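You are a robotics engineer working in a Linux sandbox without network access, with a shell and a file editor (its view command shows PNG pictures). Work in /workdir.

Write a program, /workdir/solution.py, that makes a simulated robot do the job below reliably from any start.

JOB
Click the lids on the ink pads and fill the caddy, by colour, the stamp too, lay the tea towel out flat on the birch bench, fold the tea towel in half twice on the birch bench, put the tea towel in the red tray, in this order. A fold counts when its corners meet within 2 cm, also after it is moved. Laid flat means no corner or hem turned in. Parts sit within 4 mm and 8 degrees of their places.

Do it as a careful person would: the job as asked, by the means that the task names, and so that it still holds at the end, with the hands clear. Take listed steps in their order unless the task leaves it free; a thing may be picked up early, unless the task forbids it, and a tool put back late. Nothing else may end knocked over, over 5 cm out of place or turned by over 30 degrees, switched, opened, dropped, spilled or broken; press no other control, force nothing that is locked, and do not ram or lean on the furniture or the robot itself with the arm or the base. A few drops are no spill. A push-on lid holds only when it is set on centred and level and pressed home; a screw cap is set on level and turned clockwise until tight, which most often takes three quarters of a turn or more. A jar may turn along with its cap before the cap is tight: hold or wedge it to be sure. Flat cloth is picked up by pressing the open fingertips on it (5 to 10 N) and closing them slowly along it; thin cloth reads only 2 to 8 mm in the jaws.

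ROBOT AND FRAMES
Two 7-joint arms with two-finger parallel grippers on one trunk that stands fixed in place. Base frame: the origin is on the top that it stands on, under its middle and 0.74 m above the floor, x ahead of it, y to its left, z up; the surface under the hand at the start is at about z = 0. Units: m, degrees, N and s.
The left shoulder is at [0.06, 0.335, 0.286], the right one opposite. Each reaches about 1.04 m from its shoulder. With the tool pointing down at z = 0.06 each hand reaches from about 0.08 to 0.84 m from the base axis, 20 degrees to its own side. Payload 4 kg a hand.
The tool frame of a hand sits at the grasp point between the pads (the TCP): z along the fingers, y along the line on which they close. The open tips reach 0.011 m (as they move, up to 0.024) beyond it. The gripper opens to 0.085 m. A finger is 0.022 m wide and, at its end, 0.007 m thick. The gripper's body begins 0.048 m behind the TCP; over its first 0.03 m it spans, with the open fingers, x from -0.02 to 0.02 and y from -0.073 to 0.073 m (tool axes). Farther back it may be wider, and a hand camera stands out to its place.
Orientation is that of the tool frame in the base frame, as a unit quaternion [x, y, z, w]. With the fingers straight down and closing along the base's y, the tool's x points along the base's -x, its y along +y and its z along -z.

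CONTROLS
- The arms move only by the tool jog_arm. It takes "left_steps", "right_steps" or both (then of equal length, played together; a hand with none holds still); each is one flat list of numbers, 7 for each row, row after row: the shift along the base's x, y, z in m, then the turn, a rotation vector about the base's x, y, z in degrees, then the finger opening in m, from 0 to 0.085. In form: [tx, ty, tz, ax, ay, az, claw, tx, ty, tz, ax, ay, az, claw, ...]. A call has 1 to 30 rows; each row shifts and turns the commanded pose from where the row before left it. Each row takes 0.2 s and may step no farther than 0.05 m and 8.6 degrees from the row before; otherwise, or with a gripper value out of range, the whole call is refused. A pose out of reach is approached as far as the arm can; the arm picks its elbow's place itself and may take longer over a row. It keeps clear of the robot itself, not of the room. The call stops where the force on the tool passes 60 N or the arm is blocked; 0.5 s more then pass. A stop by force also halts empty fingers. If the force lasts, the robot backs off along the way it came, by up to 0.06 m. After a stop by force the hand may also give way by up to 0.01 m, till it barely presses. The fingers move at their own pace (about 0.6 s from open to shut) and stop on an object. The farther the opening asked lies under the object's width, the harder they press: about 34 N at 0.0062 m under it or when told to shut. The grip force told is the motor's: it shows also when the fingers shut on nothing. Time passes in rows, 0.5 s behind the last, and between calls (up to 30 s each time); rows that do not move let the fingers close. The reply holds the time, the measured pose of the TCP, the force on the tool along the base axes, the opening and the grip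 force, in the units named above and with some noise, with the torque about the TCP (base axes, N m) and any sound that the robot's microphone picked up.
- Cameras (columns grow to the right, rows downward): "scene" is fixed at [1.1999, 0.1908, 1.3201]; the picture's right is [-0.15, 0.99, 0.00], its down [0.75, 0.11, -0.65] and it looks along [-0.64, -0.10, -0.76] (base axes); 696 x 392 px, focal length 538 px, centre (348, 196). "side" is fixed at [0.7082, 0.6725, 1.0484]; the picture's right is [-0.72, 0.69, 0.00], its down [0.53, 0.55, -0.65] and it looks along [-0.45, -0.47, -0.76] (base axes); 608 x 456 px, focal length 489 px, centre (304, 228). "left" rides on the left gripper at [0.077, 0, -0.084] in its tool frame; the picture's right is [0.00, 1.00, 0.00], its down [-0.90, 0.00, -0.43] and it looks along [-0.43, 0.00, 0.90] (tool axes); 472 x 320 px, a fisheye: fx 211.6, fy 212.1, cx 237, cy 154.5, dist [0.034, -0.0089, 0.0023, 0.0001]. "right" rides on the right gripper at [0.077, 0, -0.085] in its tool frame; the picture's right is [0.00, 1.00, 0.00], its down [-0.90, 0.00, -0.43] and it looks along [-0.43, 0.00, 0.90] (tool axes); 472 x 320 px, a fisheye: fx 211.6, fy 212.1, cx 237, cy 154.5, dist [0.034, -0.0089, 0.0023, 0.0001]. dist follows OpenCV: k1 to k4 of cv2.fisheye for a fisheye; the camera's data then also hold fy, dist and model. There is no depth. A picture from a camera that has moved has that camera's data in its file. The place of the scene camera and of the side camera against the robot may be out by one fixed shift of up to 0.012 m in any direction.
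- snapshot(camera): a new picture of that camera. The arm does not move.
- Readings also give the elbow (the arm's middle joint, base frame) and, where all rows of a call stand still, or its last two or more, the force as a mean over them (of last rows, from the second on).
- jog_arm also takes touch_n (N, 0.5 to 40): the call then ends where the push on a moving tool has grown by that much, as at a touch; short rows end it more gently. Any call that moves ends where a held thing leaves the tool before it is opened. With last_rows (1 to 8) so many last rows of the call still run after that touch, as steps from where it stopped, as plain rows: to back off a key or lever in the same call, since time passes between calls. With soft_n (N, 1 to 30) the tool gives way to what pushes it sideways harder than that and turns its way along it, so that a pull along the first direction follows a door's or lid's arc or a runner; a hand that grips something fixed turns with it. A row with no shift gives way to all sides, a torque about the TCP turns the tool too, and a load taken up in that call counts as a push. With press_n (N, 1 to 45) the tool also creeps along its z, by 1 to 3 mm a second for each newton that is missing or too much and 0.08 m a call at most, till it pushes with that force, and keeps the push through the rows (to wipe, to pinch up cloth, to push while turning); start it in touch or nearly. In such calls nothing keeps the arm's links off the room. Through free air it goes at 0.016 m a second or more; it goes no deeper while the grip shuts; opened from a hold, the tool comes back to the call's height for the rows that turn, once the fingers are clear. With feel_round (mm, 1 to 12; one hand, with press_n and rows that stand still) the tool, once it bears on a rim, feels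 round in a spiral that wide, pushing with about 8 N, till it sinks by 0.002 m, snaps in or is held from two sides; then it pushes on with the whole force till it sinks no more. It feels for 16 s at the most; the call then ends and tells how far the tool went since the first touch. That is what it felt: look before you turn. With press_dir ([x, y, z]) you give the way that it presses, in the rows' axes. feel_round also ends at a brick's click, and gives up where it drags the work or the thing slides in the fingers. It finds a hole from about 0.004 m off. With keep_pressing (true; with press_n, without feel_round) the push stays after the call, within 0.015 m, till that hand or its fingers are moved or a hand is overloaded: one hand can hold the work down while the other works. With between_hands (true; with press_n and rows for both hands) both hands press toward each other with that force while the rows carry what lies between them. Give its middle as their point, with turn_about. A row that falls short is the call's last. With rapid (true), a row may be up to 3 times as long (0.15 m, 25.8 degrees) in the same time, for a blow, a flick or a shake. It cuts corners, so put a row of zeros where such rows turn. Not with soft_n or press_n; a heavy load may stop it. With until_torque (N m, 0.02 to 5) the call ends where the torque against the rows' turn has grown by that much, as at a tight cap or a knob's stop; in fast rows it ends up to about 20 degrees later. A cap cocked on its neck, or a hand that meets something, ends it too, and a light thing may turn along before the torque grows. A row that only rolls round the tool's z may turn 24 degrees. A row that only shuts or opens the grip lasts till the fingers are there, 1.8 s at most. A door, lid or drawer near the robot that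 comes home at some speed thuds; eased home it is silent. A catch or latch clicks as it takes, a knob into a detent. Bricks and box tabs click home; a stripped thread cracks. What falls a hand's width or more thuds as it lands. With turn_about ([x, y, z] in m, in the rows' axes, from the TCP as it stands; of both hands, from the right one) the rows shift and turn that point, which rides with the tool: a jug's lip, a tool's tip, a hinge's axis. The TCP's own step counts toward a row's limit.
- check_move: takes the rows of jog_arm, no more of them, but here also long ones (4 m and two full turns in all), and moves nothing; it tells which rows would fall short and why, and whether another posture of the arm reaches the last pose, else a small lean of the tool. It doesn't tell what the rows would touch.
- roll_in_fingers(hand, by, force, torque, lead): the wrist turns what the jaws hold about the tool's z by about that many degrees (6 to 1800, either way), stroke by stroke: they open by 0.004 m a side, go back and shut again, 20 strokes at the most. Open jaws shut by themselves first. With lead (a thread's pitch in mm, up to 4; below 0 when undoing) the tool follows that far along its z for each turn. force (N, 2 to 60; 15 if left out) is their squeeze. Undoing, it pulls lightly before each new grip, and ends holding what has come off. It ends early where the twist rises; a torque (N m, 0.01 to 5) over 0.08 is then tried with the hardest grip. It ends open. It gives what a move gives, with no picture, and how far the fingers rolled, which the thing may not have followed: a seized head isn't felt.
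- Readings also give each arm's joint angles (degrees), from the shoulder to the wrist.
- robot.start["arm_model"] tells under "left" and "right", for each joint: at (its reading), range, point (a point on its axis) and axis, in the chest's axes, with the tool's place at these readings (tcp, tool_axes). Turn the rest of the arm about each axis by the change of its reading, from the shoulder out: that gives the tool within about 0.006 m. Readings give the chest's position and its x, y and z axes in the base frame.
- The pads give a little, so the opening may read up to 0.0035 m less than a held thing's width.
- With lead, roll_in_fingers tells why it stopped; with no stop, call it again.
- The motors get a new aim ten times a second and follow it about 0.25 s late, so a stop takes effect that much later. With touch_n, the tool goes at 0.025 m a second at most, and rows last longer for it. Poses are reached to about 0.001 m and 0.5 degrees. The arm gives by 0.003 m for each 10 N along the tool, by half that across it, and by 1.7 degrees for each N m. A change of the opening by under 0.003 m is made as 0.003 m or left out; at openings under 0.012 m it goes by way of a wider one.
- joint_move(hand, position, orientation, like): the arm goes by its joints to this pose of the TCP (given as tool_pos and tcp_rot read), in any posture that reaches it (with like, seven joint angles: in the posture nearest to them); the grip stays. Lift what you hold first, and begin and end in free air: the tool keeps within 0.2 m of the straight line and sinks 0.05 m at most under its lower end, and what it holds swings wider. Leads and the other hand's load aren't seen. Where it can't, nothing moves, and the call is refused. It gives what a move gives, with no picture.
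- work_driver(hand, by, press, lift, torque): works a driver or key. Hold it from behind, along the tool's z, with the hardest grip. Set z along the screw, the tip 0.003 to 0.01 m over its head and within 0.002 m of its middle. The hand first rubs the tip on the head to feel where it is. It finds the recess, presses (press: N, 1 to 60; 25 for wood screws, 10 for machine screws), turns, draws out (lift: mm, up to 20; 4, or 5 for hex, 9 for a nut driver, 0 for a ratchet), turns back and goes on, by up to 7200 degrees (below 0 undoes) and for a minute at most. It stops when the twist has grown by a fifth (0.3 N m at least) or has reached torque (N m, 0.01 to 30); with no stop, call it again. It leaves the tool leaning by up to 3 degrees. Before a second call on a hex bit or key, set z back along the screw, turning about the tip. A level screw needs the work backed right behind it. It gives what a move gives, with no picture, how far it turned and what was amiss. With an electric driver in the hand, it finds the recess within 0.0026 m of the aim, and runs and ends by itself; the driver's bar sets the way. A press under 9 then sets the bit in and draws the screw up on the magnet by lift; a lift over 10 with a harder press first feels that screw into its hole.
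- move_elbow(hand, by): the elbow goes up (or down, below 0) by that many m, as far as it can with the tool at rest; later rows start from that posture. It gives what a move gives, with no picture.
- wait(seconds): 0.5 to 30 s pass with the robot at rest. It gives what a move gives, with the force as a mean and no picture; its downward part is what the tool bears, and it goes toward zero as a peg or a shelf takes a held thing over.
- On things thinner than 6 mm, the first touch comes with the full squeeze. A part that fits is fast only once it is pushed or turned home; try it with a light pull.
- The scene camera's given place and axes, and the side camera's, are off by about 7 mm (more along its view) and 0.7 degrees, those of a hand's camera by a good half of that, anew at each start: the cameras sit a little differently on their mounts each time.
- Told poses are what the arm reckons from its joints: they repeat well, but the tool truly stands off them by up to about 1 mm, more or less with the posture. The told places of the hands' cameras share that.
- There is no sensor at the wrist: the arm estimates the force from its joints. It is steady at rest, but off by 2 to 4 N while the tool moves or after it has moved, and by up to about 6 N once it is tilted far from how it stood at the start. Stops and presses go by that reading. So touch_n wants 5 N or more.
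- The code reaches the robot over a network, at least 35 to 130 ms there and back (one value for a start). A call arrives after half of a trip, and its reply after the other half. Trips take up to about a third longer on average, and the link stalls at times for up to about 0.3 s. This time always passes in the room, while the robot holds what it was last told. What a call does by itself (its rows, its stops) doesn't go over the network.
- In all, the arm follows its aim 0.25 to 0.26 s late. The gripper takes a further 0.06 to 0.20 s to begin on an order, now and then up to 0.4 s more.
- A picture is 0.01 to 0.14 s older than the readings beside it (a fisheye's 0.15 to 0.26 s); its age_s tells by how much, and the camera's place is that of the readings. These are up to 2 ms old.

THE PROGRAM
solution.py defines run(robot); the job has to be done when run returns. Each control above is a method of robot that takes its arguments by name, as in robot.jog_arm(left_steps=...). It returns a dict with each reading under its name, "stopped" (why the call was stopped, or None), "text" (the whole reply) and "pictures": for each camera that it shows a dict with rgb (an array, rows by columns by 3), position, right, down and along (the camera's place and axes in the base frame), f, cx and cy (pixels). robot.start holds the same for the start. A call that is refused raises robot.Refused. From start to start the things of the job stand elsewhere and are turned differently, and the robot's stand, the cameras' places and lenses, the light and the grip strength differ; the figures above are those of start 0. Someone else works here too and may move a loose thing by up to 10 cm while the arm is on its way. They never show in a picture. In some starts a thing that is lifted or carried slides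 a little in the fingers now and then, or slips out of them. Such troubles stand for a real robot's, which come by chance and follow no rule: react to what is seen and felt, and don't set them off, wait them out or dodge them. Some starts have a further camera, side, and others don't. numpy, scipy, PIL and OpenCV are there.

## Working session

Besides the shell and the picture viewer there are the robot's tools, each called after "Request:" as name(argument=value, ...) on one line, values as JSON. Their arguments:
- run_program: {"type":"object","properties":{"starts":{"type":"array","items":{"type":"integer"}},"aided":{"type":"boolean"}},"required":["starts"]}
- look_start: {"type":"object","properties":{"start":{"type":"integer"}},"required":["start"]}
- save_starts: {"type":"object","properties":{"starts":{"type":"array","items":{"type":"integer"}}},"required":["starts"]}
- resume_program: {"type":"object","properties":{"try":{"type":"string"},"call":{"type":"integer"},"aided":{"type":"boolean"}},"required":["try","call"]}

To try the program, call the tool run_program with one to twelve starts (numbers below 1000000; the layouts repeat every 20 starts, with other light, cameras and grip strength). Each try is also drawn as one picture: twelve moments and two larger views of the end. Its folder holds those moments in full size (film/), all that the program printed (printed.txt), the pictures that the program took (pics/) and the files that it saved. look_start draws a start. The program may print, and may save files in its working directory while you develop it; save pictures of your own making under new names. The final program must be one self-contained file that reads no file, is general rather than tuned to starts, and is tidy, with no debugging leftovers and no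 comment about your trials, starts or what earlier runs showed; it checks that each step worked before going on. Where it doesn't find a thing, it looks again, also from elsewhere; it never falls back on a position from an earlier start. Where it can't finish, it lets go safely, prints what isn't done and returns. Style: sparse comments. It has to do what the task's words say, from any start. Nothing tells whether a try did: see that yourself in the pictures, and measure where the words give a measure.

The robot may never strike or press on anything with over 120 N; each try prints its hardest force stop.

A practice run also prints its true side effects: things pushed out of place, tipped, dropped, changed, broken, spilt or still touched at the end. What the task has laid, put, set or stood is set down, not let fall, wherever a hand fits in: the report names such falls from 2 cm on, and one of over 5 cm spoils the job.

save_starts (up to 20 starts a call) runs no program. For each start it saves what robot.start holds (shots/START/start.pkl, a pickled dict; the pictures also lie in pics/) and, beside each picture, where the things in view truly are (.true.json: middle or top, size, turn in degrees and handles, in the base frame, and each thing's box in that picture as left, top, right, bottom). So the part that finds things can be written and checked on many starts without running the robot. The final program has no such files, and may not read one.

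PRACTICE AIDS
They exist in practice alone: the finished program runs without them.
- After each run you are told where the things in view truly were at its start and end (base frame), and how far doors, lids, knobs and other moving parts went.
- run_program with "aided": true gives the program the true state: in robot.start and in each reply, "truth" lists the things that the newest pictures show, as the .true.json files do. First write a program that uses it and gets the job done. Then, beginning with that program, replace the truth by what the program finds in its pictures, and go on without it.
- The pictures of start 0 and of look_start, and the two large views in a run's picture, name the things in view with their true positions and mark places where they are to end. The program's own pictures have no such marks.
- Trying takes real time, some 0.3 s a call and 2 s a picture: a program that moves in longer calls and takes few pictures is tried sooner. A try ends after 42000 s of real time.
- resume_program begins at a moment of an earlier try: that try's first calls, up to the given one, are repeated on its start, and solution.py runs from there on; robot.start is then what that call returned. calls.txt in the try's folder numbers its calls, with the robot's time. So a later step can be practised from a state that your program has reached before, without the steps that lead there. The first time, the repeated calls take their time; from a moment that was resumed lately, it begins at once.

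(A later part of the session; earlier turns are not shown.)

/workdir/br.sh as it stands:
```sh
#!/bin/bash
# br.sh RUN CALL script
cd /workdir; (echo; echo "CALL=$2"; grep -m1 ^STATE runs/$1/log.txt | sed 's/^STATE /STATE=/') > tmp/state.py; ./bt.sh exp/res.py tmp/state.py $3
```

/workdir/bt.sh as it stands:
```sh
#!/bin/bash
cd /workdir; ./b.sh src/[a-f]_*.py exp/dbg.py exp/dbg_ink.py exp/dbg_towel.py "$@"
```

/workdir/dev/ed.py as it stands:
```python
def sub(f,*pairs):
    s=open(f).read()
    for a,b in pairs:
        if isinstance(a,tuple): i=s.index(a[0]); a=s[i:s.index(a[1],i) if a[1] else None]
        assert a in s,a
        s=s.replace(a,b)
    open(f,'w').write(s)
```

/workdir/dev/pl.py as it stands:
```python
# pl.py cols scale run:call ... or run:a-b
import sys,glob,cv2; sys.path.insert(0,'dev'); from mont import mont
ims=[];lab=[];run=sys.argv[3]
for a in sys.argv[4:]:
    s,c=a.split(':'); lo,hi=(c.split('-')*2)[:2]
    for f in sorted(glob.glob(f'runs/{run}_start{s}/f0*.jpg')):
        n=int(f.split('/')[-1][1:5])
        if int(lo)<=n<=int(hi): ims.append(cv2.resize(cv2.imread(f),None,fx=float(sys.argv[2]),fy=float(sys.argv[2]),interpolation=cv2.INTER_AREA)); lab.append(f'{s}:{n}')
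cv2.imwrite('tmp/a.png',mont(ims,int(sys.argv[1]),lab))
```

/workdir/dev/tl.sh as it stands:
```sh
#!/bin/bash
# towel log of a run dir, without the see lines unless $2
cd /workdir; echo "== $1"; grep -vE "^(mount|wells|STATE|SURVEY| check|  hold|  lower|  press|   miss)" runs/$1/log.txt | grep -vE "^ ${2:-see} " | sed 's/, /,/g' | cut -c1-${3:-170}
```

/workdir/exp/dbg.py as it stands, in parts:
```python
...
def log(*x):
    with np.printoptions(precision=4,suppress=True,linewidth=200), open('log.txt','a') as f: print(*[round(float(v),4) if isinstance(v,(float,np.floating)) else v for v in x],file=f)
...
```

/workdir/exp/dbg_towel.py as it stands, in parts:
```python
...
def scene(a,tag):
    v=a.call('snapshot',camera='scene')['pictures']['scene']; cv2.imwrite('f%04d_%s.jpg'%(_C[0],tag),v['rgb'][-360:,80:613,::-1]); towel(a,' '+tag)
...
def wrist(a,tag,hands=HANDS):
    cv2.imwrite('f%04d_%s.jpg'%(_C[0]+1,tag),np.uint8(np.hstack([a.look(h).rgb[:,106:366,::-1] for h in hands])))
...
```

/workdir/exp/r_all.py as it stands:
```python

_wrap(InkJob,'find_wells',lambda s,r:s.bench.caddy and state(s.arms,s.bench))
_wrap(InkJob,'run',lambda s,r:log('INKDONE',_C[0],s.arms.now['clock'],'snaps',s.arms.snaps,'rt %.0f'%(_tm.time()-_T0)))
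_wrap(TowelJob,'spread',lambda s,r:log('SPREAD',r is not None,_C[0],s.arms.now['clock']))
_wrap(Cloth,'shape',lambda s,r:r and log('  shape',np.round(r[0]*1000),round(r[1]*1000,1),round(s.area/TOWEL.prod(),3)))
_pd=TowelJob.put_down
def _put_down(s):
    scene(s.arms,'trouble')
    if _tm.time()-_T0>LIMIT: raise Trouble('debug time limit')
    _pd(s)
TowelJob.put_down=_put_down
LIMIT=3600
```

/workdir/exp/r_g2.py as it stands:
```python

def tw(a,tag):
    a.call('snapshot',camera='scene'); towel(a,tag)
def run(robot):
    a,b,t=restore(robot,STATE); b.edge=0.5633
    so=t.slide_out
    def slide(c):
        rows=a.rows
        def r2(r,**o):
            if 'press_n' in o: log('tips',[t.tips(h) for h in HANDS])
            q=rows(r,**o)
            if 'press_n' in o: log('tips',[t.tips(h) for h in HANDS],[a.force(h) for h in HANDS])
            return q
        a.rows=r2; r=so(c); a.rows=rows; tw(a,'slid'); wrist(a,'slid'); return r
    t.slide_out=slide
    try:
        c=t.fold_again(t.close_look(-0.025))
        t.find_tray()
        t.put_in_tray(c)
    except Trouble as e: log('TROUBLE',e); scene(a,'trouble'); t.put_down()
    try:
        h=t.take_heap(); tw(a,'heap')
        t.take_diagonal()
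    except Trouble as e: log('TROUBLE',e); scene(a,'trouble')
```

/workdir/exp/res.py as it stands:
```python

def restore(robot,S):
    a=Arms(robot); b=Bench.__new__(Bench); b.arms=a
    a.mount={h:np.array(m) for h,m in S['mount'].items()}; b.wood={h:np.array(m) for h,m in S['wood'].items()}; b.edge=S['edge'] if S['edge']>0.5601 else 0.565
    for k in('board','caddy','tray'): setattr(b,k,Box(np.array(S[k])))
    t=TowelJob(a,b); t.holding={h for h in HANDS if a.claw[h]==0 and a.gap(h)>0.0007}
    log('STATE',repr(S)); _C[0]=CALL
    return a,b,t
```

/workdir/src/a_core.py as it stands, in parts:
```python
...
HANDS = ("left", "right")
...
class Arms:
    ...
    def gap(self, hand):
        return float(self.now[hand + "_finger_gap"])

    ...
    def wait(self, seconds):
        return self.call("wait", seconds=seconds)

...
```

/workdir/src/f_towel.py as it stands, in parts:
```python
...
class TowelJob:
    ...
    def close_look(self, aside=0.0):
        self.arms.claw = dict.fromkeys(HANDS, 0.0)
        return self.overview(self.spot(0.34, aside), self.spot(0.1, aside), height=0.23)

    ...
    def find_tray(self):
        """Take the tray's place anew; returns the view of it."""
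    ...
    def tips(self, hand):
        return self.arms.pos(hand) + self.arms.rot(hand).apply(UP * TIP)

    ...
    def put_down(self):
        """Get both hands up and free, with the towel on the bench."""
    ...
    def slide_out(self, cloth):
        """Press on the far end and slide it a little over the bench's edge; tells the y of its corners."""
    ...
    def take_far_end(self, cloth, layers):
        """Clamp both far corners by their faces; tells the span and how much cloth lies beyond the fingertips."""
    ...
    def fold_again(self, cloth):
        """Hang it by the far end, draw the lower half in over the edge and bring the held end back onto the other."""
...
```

Request:
resume_program(try="053_start20", call=347, aided=true)

```text
start 20: the program ran to its end; ended at 1016 s after 185 calls; force stops 0; side effects: towel is still touched; picture: runs/057_start20/film.png
truly, at the start (base frame, m): round ink pad middle [0.352, -0.387, 0.02], turned 90.0 degrees; round ink pad middle [0.413, -0.222, 0.02], turned -4.0 degrees; round ink pad middle [0.511, -0.285, 0.02], turned -10.0 degrees; round ink pad middle [0.349, -0.221, 0.02], turned -154.0 degrees; star stamp middle [0.41, -0.331, 0.031], turned 76.0 degrees; ink pad lid middle [0.472, -0.229, 0.014], turned 96.0 degrees; ink pad lid middle [0.418, -0.428, 0.014], turned -73.0 degrees; ink pad lid middle [0.352, -0.315, 0.014], turned -90.0 degrees; ink pad lid middle [0.523, -0.5, 0.008], turned -140.0 degrees; tea towel middle [0.275, 0.039, 0.023], its own corners [[0.381, 0.094, 0.001], [0.293, 0.033, 0.001], [0.182, 0.112, 0.001], [0.245, 0.072, 0.019]], 17% lying open; birch bench top [0.165, 0.03, 0.0], turned 90.0 degrees; towel tray top [0.301, 0.362, 0.004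], turned 81.0 degrees; ink board middle [0.36, -0.315, 0.003], turned 90.0 degrees; ink caddy middle [0.258, -0.315, 0.013], turned 90.0 degrees; red tray middle [0.301, 0.362, 0.018], turned 81.0 degrees
truly, at the end (base frame, m): round ink pad middle [0.285, -0.349, 0.026], turned 100.0 degrees; round ink pad middle [0.286, -0.283, 0.026], turned 25.0 degrees; round ink pad middle [0.231, -0.381, 0.026], turned 60.0 degrees; round ink pad middle [0.231, -0.249, 0.026], turned -165.0 degrees; star stamp middle [0.231, -0.315, 0.037], turned 76.0 degrees; ink pad lid middle [0.285, -0.349, 0.04], turned 106.0 degrees; ink pad lid middle [0.286, -0.283, 0.04], turned 11.0 degrees; ink pad lid middle [0.231, -0.381, 0.04], turned -30.0 degrees; ink pad lid middle [0.231, -0.249, 0.04], turned -148.0 degrees; tea towel middle [0.392, 0.041, 0.24], its own corners [[0.38, -0.036, 0.052], [0.395, -0.211, 0.289], [0.404, 0.111, 0.115], [0.378, 0.285, 0.257]], 17% lying open; birch bench top [0.165, 0.03, 0.0], turned 90.0 degrees; towel tray top [0.301, 0.362, 0.004], turned 81.0 degrees; red tray middle [0.301, 0.362, 0.018], turned 81.0 degrees; ink board middle [0.36, -0.315, 0.003], turned 90.0 degrees; ink caddy middle [0.258, -0.315, 0.013], turned 90.0 degrees
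```

```bash
cd /workdir && dev/tl.sh 057_start20 xx 170 | grep -v -E "shape|elbow" | head -60; python3 dev/pl.py 4 0.72 057 20:354-450
```

```text
== 057_start20
 see c 353 t 616.4 [[101,52,5],[103,51,1],[541,44,3],[536,49,16]] 0.53 0.016
tips [array([0.4994,0.0313,0.0118]),array([ 0.4987,-0.0932, 0.0119])]
tips [array([0.5505,0.0267,0.0051]),array([ 0.5513,-0.0902, 0.0035])] [array([-3.6,-0.6, 5.1]),array([-2.8,-0.5, 5.5])]
slid c 358 t 629.2 [[150,44,6],[151,43,1],[584,45,-9],[586,48,12]] 0.51 0.014
[(0.0027,6.7),(0.0024,40.0)]
 see c 371 t 662.9 [[464,79,1],[466,75,3],[280,66,141],[280,77,143]] 0.3 0.145
  LOWER [0.4646 0.0765] [ 0.4764 -0.0822] 0.1591 0.0023
 see c 377 t 676.0 [[436,78,1],[438,77,3],[279,67,143],[279,78,145]] 0.3 0.148
  LOWER [0.4367 0.0805] [ 0.4508 -0.0867] 0.1677 0.0034
 see c 386 t 689.7 [[436,79,1],[438,78,2],[438,73,12],[436,77,23]] 0.26 0.023
SHAPE area 0.258 [224. 177.] [([442.0,80.0],5),([456.0,-79.0],-1),([235.0,-103.0],2),([221.0,67.0],3)]
  SIDES [ 4.8  6.1 -7.   4.3] 5.5 1.034
tips [array([0.4036,0.0592,0.011 ]),array([ 0.4167,-0.0653, 0.011 ])]
tips [array([0.551 ,0.0602,0.0069]),array([ 0.5494,-0.0591, 0.0055])] [array([-4. , 0.5, 5.5]),array([-4.1,-1.8, 5.7])]
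slid c 397 t 718.5 [[580,79,-9],[585,77,-4],[588,72,5],[586,78,14]] 0.26 0.016
TROUBLE not all layers of the tea towel are in the fingers
 trouble c 407 t 736.7 [[581,78,-11],[589,76,-7],[592,73,-3],[594,77,9]] 0.26 0.016
 trouble c 408 t 736.7 [[581,78,-11],[589,76,-7],[592,73,-3],[594,77,9]] 0.26 0.016
 see c 415 t 749.8 [[581,78,-11],[589,76,-7],[592,73,-3],[594,77,9]] 0.26 0.016
 pinch c 420 [('r',[387.0,-62.0],-137,82,0.0043)]
heap c 421 t 761.1 [[579,67,-1],[583,65,1],[584,60,8],[581,62,19]] 0.23 0.057
 see c 425 t 771.1 [[233,-20,1],[250,-38,1],[258,-46,4],[264,-52,8]] 0.1 0.187
 see c 429 t 782.5 [[357,31,1],[369,17,1],[375,7,4],[376,2,11]] 0.21 0.068
 pinch c 434 [('l',[355.0,1.0],22,85,0.0049)]
 stretch 0.2464 [0.0043,0.0043] [-1.8 -2.4  1.3]
 see c 444 t 816.2 [[130,104,157],[126,107,170],[128,107,185],[129,108,188]] 0.1 0.192
 see c 448 t 826.1 [[155,94,38],[151,97,50],[153,97,65],[154,98,69]] 0.16 0.073
 pinch c 452 [('r',[349.0,-14.0],-27,77,0.0035)]
 stretch 0.2262 [0.0043,0.0032] [-0.5  0.8  1.3]
 see c 462 t 855.2 [[228,-30,1],[253,-44,1],[239,-2,4],[258,-13,1]] 0.09 0.187
 see c 466 t 865.9 [[360,17,2],[366,1,2],[369,37,7],[377,29,8]] 0.17 0.074
 pinch c 470 [('l',[361.0,16.0],35,71,0.0035)]
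 stretch 0.2588 [0.0035,0.0032] [ 0.2 -0.5  0. ]
 see c 480 t 895.4 [[343,51,2],[358,69,1],[125,108,163],[124,109,169]] 0.25 0.187
 pinch c 485 [('r',[346.0,-69.0],-34,81,0.0032)]
 stretch 0.4352 [0.0035,0.0027] [-1.6 -0.6  0.4]
 see c 495 t 932.9 [[129,-98,69],[129,-98,76],[397,-46,6],[350,-5,1]] 0.28 0.184
 pinch c 500 [('l',[360.0,94.0],45,85,0.0041)]
 stretch 0.3961 [0.0035,0.0027] [-0.6 -0.3  0.4]
 see c 510 t 968.1 [[387,9,2],[389,-21,2],[113,72,56],[123,68,50]] 0.25 0.19
 pinch c 514 [('r',[385.0,-40.0],-23,75,0.0032)]
 stretch 0.4193 [0.0035,0.0027] [-0.4 -1.6  1.6]
 see c 525 t 1000.9 [[213,-7,5],[128,-95,150],[314,-12,1],[451,120,5]] 0.34 0.177
 pinch c 529 [('l',[464.0,66.0],22,85,0.0024)]
 stretch 0.4699 [0.0024,0.0027] [-0.7 -1.6  0.1]
```

View /workdir/tmp/a.png

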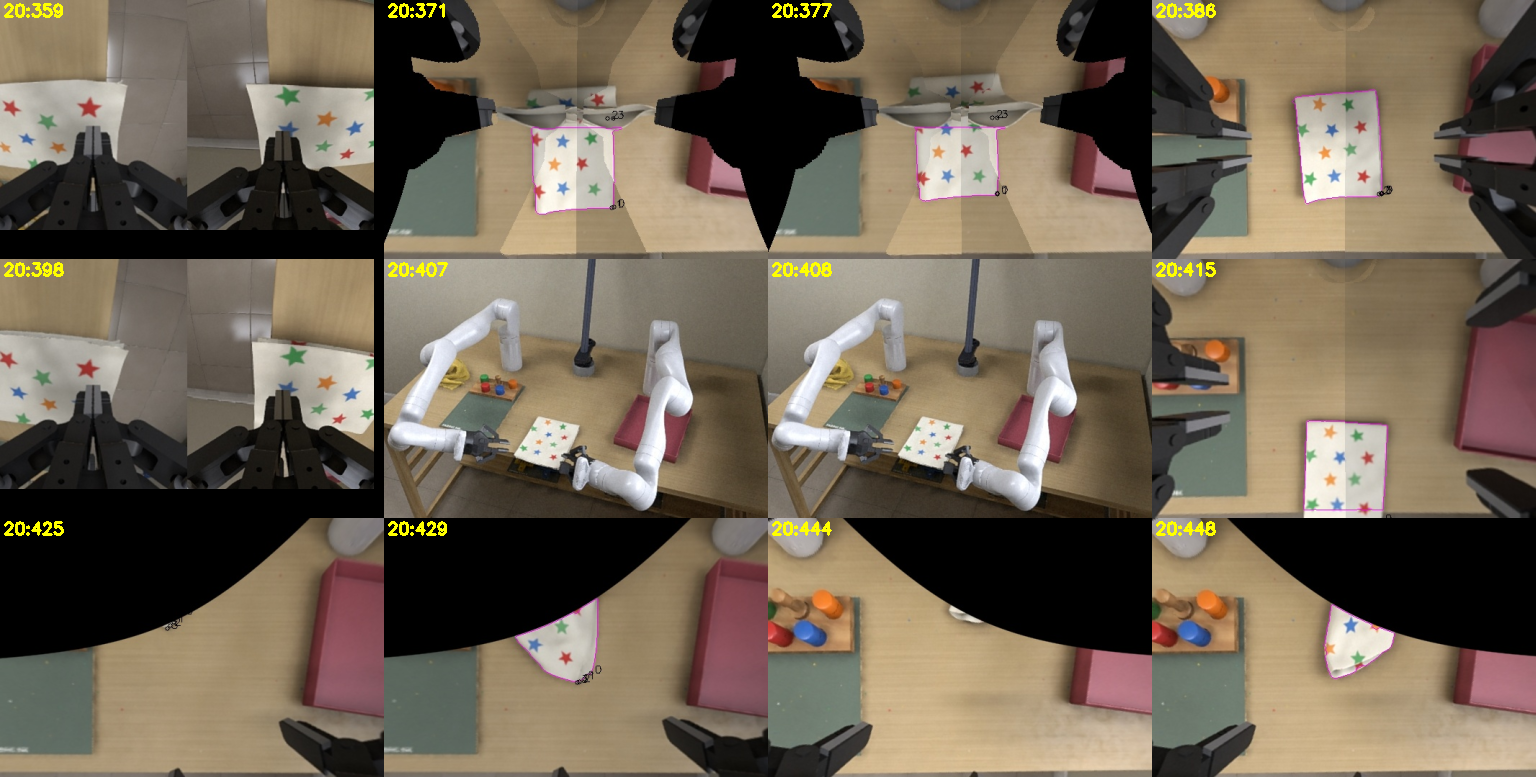

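```bash
cd /workdir && python3 - <<'E'
import sys; sys.path.insert(0,'dev')
from ed import sub
sub('exp/r_g2.py',(('    try:\n        c=t.fold_again',None),'''    def gf(tag): log('  grip',tag,[(a.gap(h),a.now[h+'_grasp_force'],t.tips(h).round(3).tolist()) for h in HANDS])
    try:
        c=t.fold_again(t.close_look(-0.025))
        t.find_tray()
        sides=t.slide_out(c); log(sides); t.slide_out=lambda c:sides
        off=t.slip_off
        class Done(Exception): pass
        def probe(*x,**k):
            gf('shut'); a.wait(0.5); gf('waited'); wrist(a,'grip'); tw(a,'held'); a.wait(1); gf('waited'); off(); tw(a,'off'); raise Done
        t.slip_off=t.sweep=probe
        for i in range(3):
            try: t.take_far_end(c,4)
            except Done: pass
    except Trouble as e: log('TROUBLE',e); scene(a,'trouble'); t.put_down()
'''))
E
./br.sh 053_start20 347 "exp/r_all.py exp/r_g2.py"
```

```text
(no output)
```

Request:
resume_program(try="053_start20", call=347, aided=true)

```text
start 20: the program ran to its end; ended at 689 s after 40 calls; force stops 0; side effects: none; picture: runs/058_start20/film.png
truly, at the start (base frame, m): round ink pad middle [0.352, -0.387, 0.02], turned 90.0 degrees; round ink pad middle [0.413, -0.222, 0.02], turned -4.0 degrees; round ink pad middle [0.511, -0.285, 0.02], turned -10.0 degrees; round ink pad middle [0.349, -0.221, 0.02], turned -154.0 degrees; star stamp middle [0.41, -0.331, 0.031], turned 76.0 degrees; ink pad lid middle [0.472, -0.229, 0.014], turned 96.0 degrees; ink pad lid middle [0.418, -0.428, 0.014], turned -73.0 degrees; ink pad lid middle [0.352, -0.315, 0.014], turned -90.0 degrees; ink pad lid middle [0.523, -0.5, 0.008], turned -140.0 degrees; tea towel middle [0.275, 0.039, 0.023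], its own corners [[0.381, 0.094, 0.001], [0.293, 0.033, 0.001], [0.182, 0.112, 0.001], [0.245, 0.072, 0.019]], 17% lying open; birch bench top [0.165, 0.03, 0.0], turned 90.0 degrees; towel tray top [0.301, 0.362, 0.004], turned 81.0 degrees; ink board middle [0.36, -0.315, 0.003], turned 90.0 degrees; ink caddy middle [0.258, -0.315, 0.013], turned 90.0 degrees; red tray middle [0.301, 0.362, 0.018], turned 81.0 degrees
truly, at the end (base frame, m): round ink pad middle [0.285, -0.349, 0.026], turned 100.0 degrees; round ink pad middle [0.286, -0.283, 0.026], turned 25.0 degrees; round ink pad middle [0.231, -0.381, 0.026], turned 60.0 degrees; round ink pad middle [0.231, -0.249, 0.026], turned -165.0 degrees; star stamp middle [0.231, -0.315, 0.037], turned 76.0 degrees; ink pad lid middle [0.285, -0.349, 0.04], turned 106.0 degrees; ink pad lid middle [0.286, -0.283, 0.04], turned 11.0 degrees; ink pad lid middle [0.231, -0.381, 0.04], turned -30.0 degrees; ink pad lid middle [0.231, -0.249, 0.04], turned -148.0 degrees; tea towel middle [0.368, 0.004, 0.005], its own corners [[0.468, 0.086, 0.001], [0.471, 0.081, 0.003], [0.471, 0.082, 0.009], [0.469, 0.086, 0.023]], 26% lying open; birch bench top [0.165, 0.03, 0.0], turned 90.0 degrees; towel tray top [0.301, 0.362, 0.004], turned 81.0 degrees; ink board middle [0.36, -0.315, 0.003], turned 90.0 degrees; ink caddy middle [0.258, -0.315, 0.013], turned 90.0 degrees; red tray middle [0.301, 0.362, 0.018], turned 81.0 degrees
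```

```bash
cd /workdir && dev/tl.sh 058_start20 xx 170 | grep -v -E "shape|elbow" | tail -n +9; python3 dev/pl.py 2 1.3 058 20:390-450
```

```text
 see c 375 t 672.1 [[468,86,1],[470,81,3],[280,65,144],[280,76,147]] 0.31 0.147
  LOWER [0.4685 0.0875] [ 0.4806 -0.0748] 0.1627 0.0055
 see c 384 t 687.1 [[468,86,1],[471,81,3],[471,82,9],[469,86,23]] 0.26 0.026
SHAPE area 0.259 [230. 172.] [([475.0,88.0],5),([484.0,-68.0],0),([258.0,-86.0],2),([254.0,86.0],2)]
  SIDES [  5.   10.7 -11.5   5.5] 4.9 1.038
TROUBLE the corners of the tea towel do not meet
 trouble c 385 t 687.1 [[468,86,1],[471,81,3],[471,82,9],[469,86,23]] 0.26 0.026
 trouble c 386 t 687.1 [[468,86,1],[471,81,3],[471,82,9],[469,86,23]] 0.26 0.026Traceback (most recent call last):
  File "/workdir/dev/pl.py", line 9, in <module>
    cv2.imwrite('tmp/a.png',mont(ims,int(sys.argv[1]),lab))
                            ~~~~^^^^^^^^^^^^^^^^^^^^^^^^^^
  File "/workdir/dev/mont.py", line 3, in mont
    h=max(i.shape[0] for i in ims); w=max(i.shape[1] for i in ims)
ValueError: max() iterable argument is empty
```

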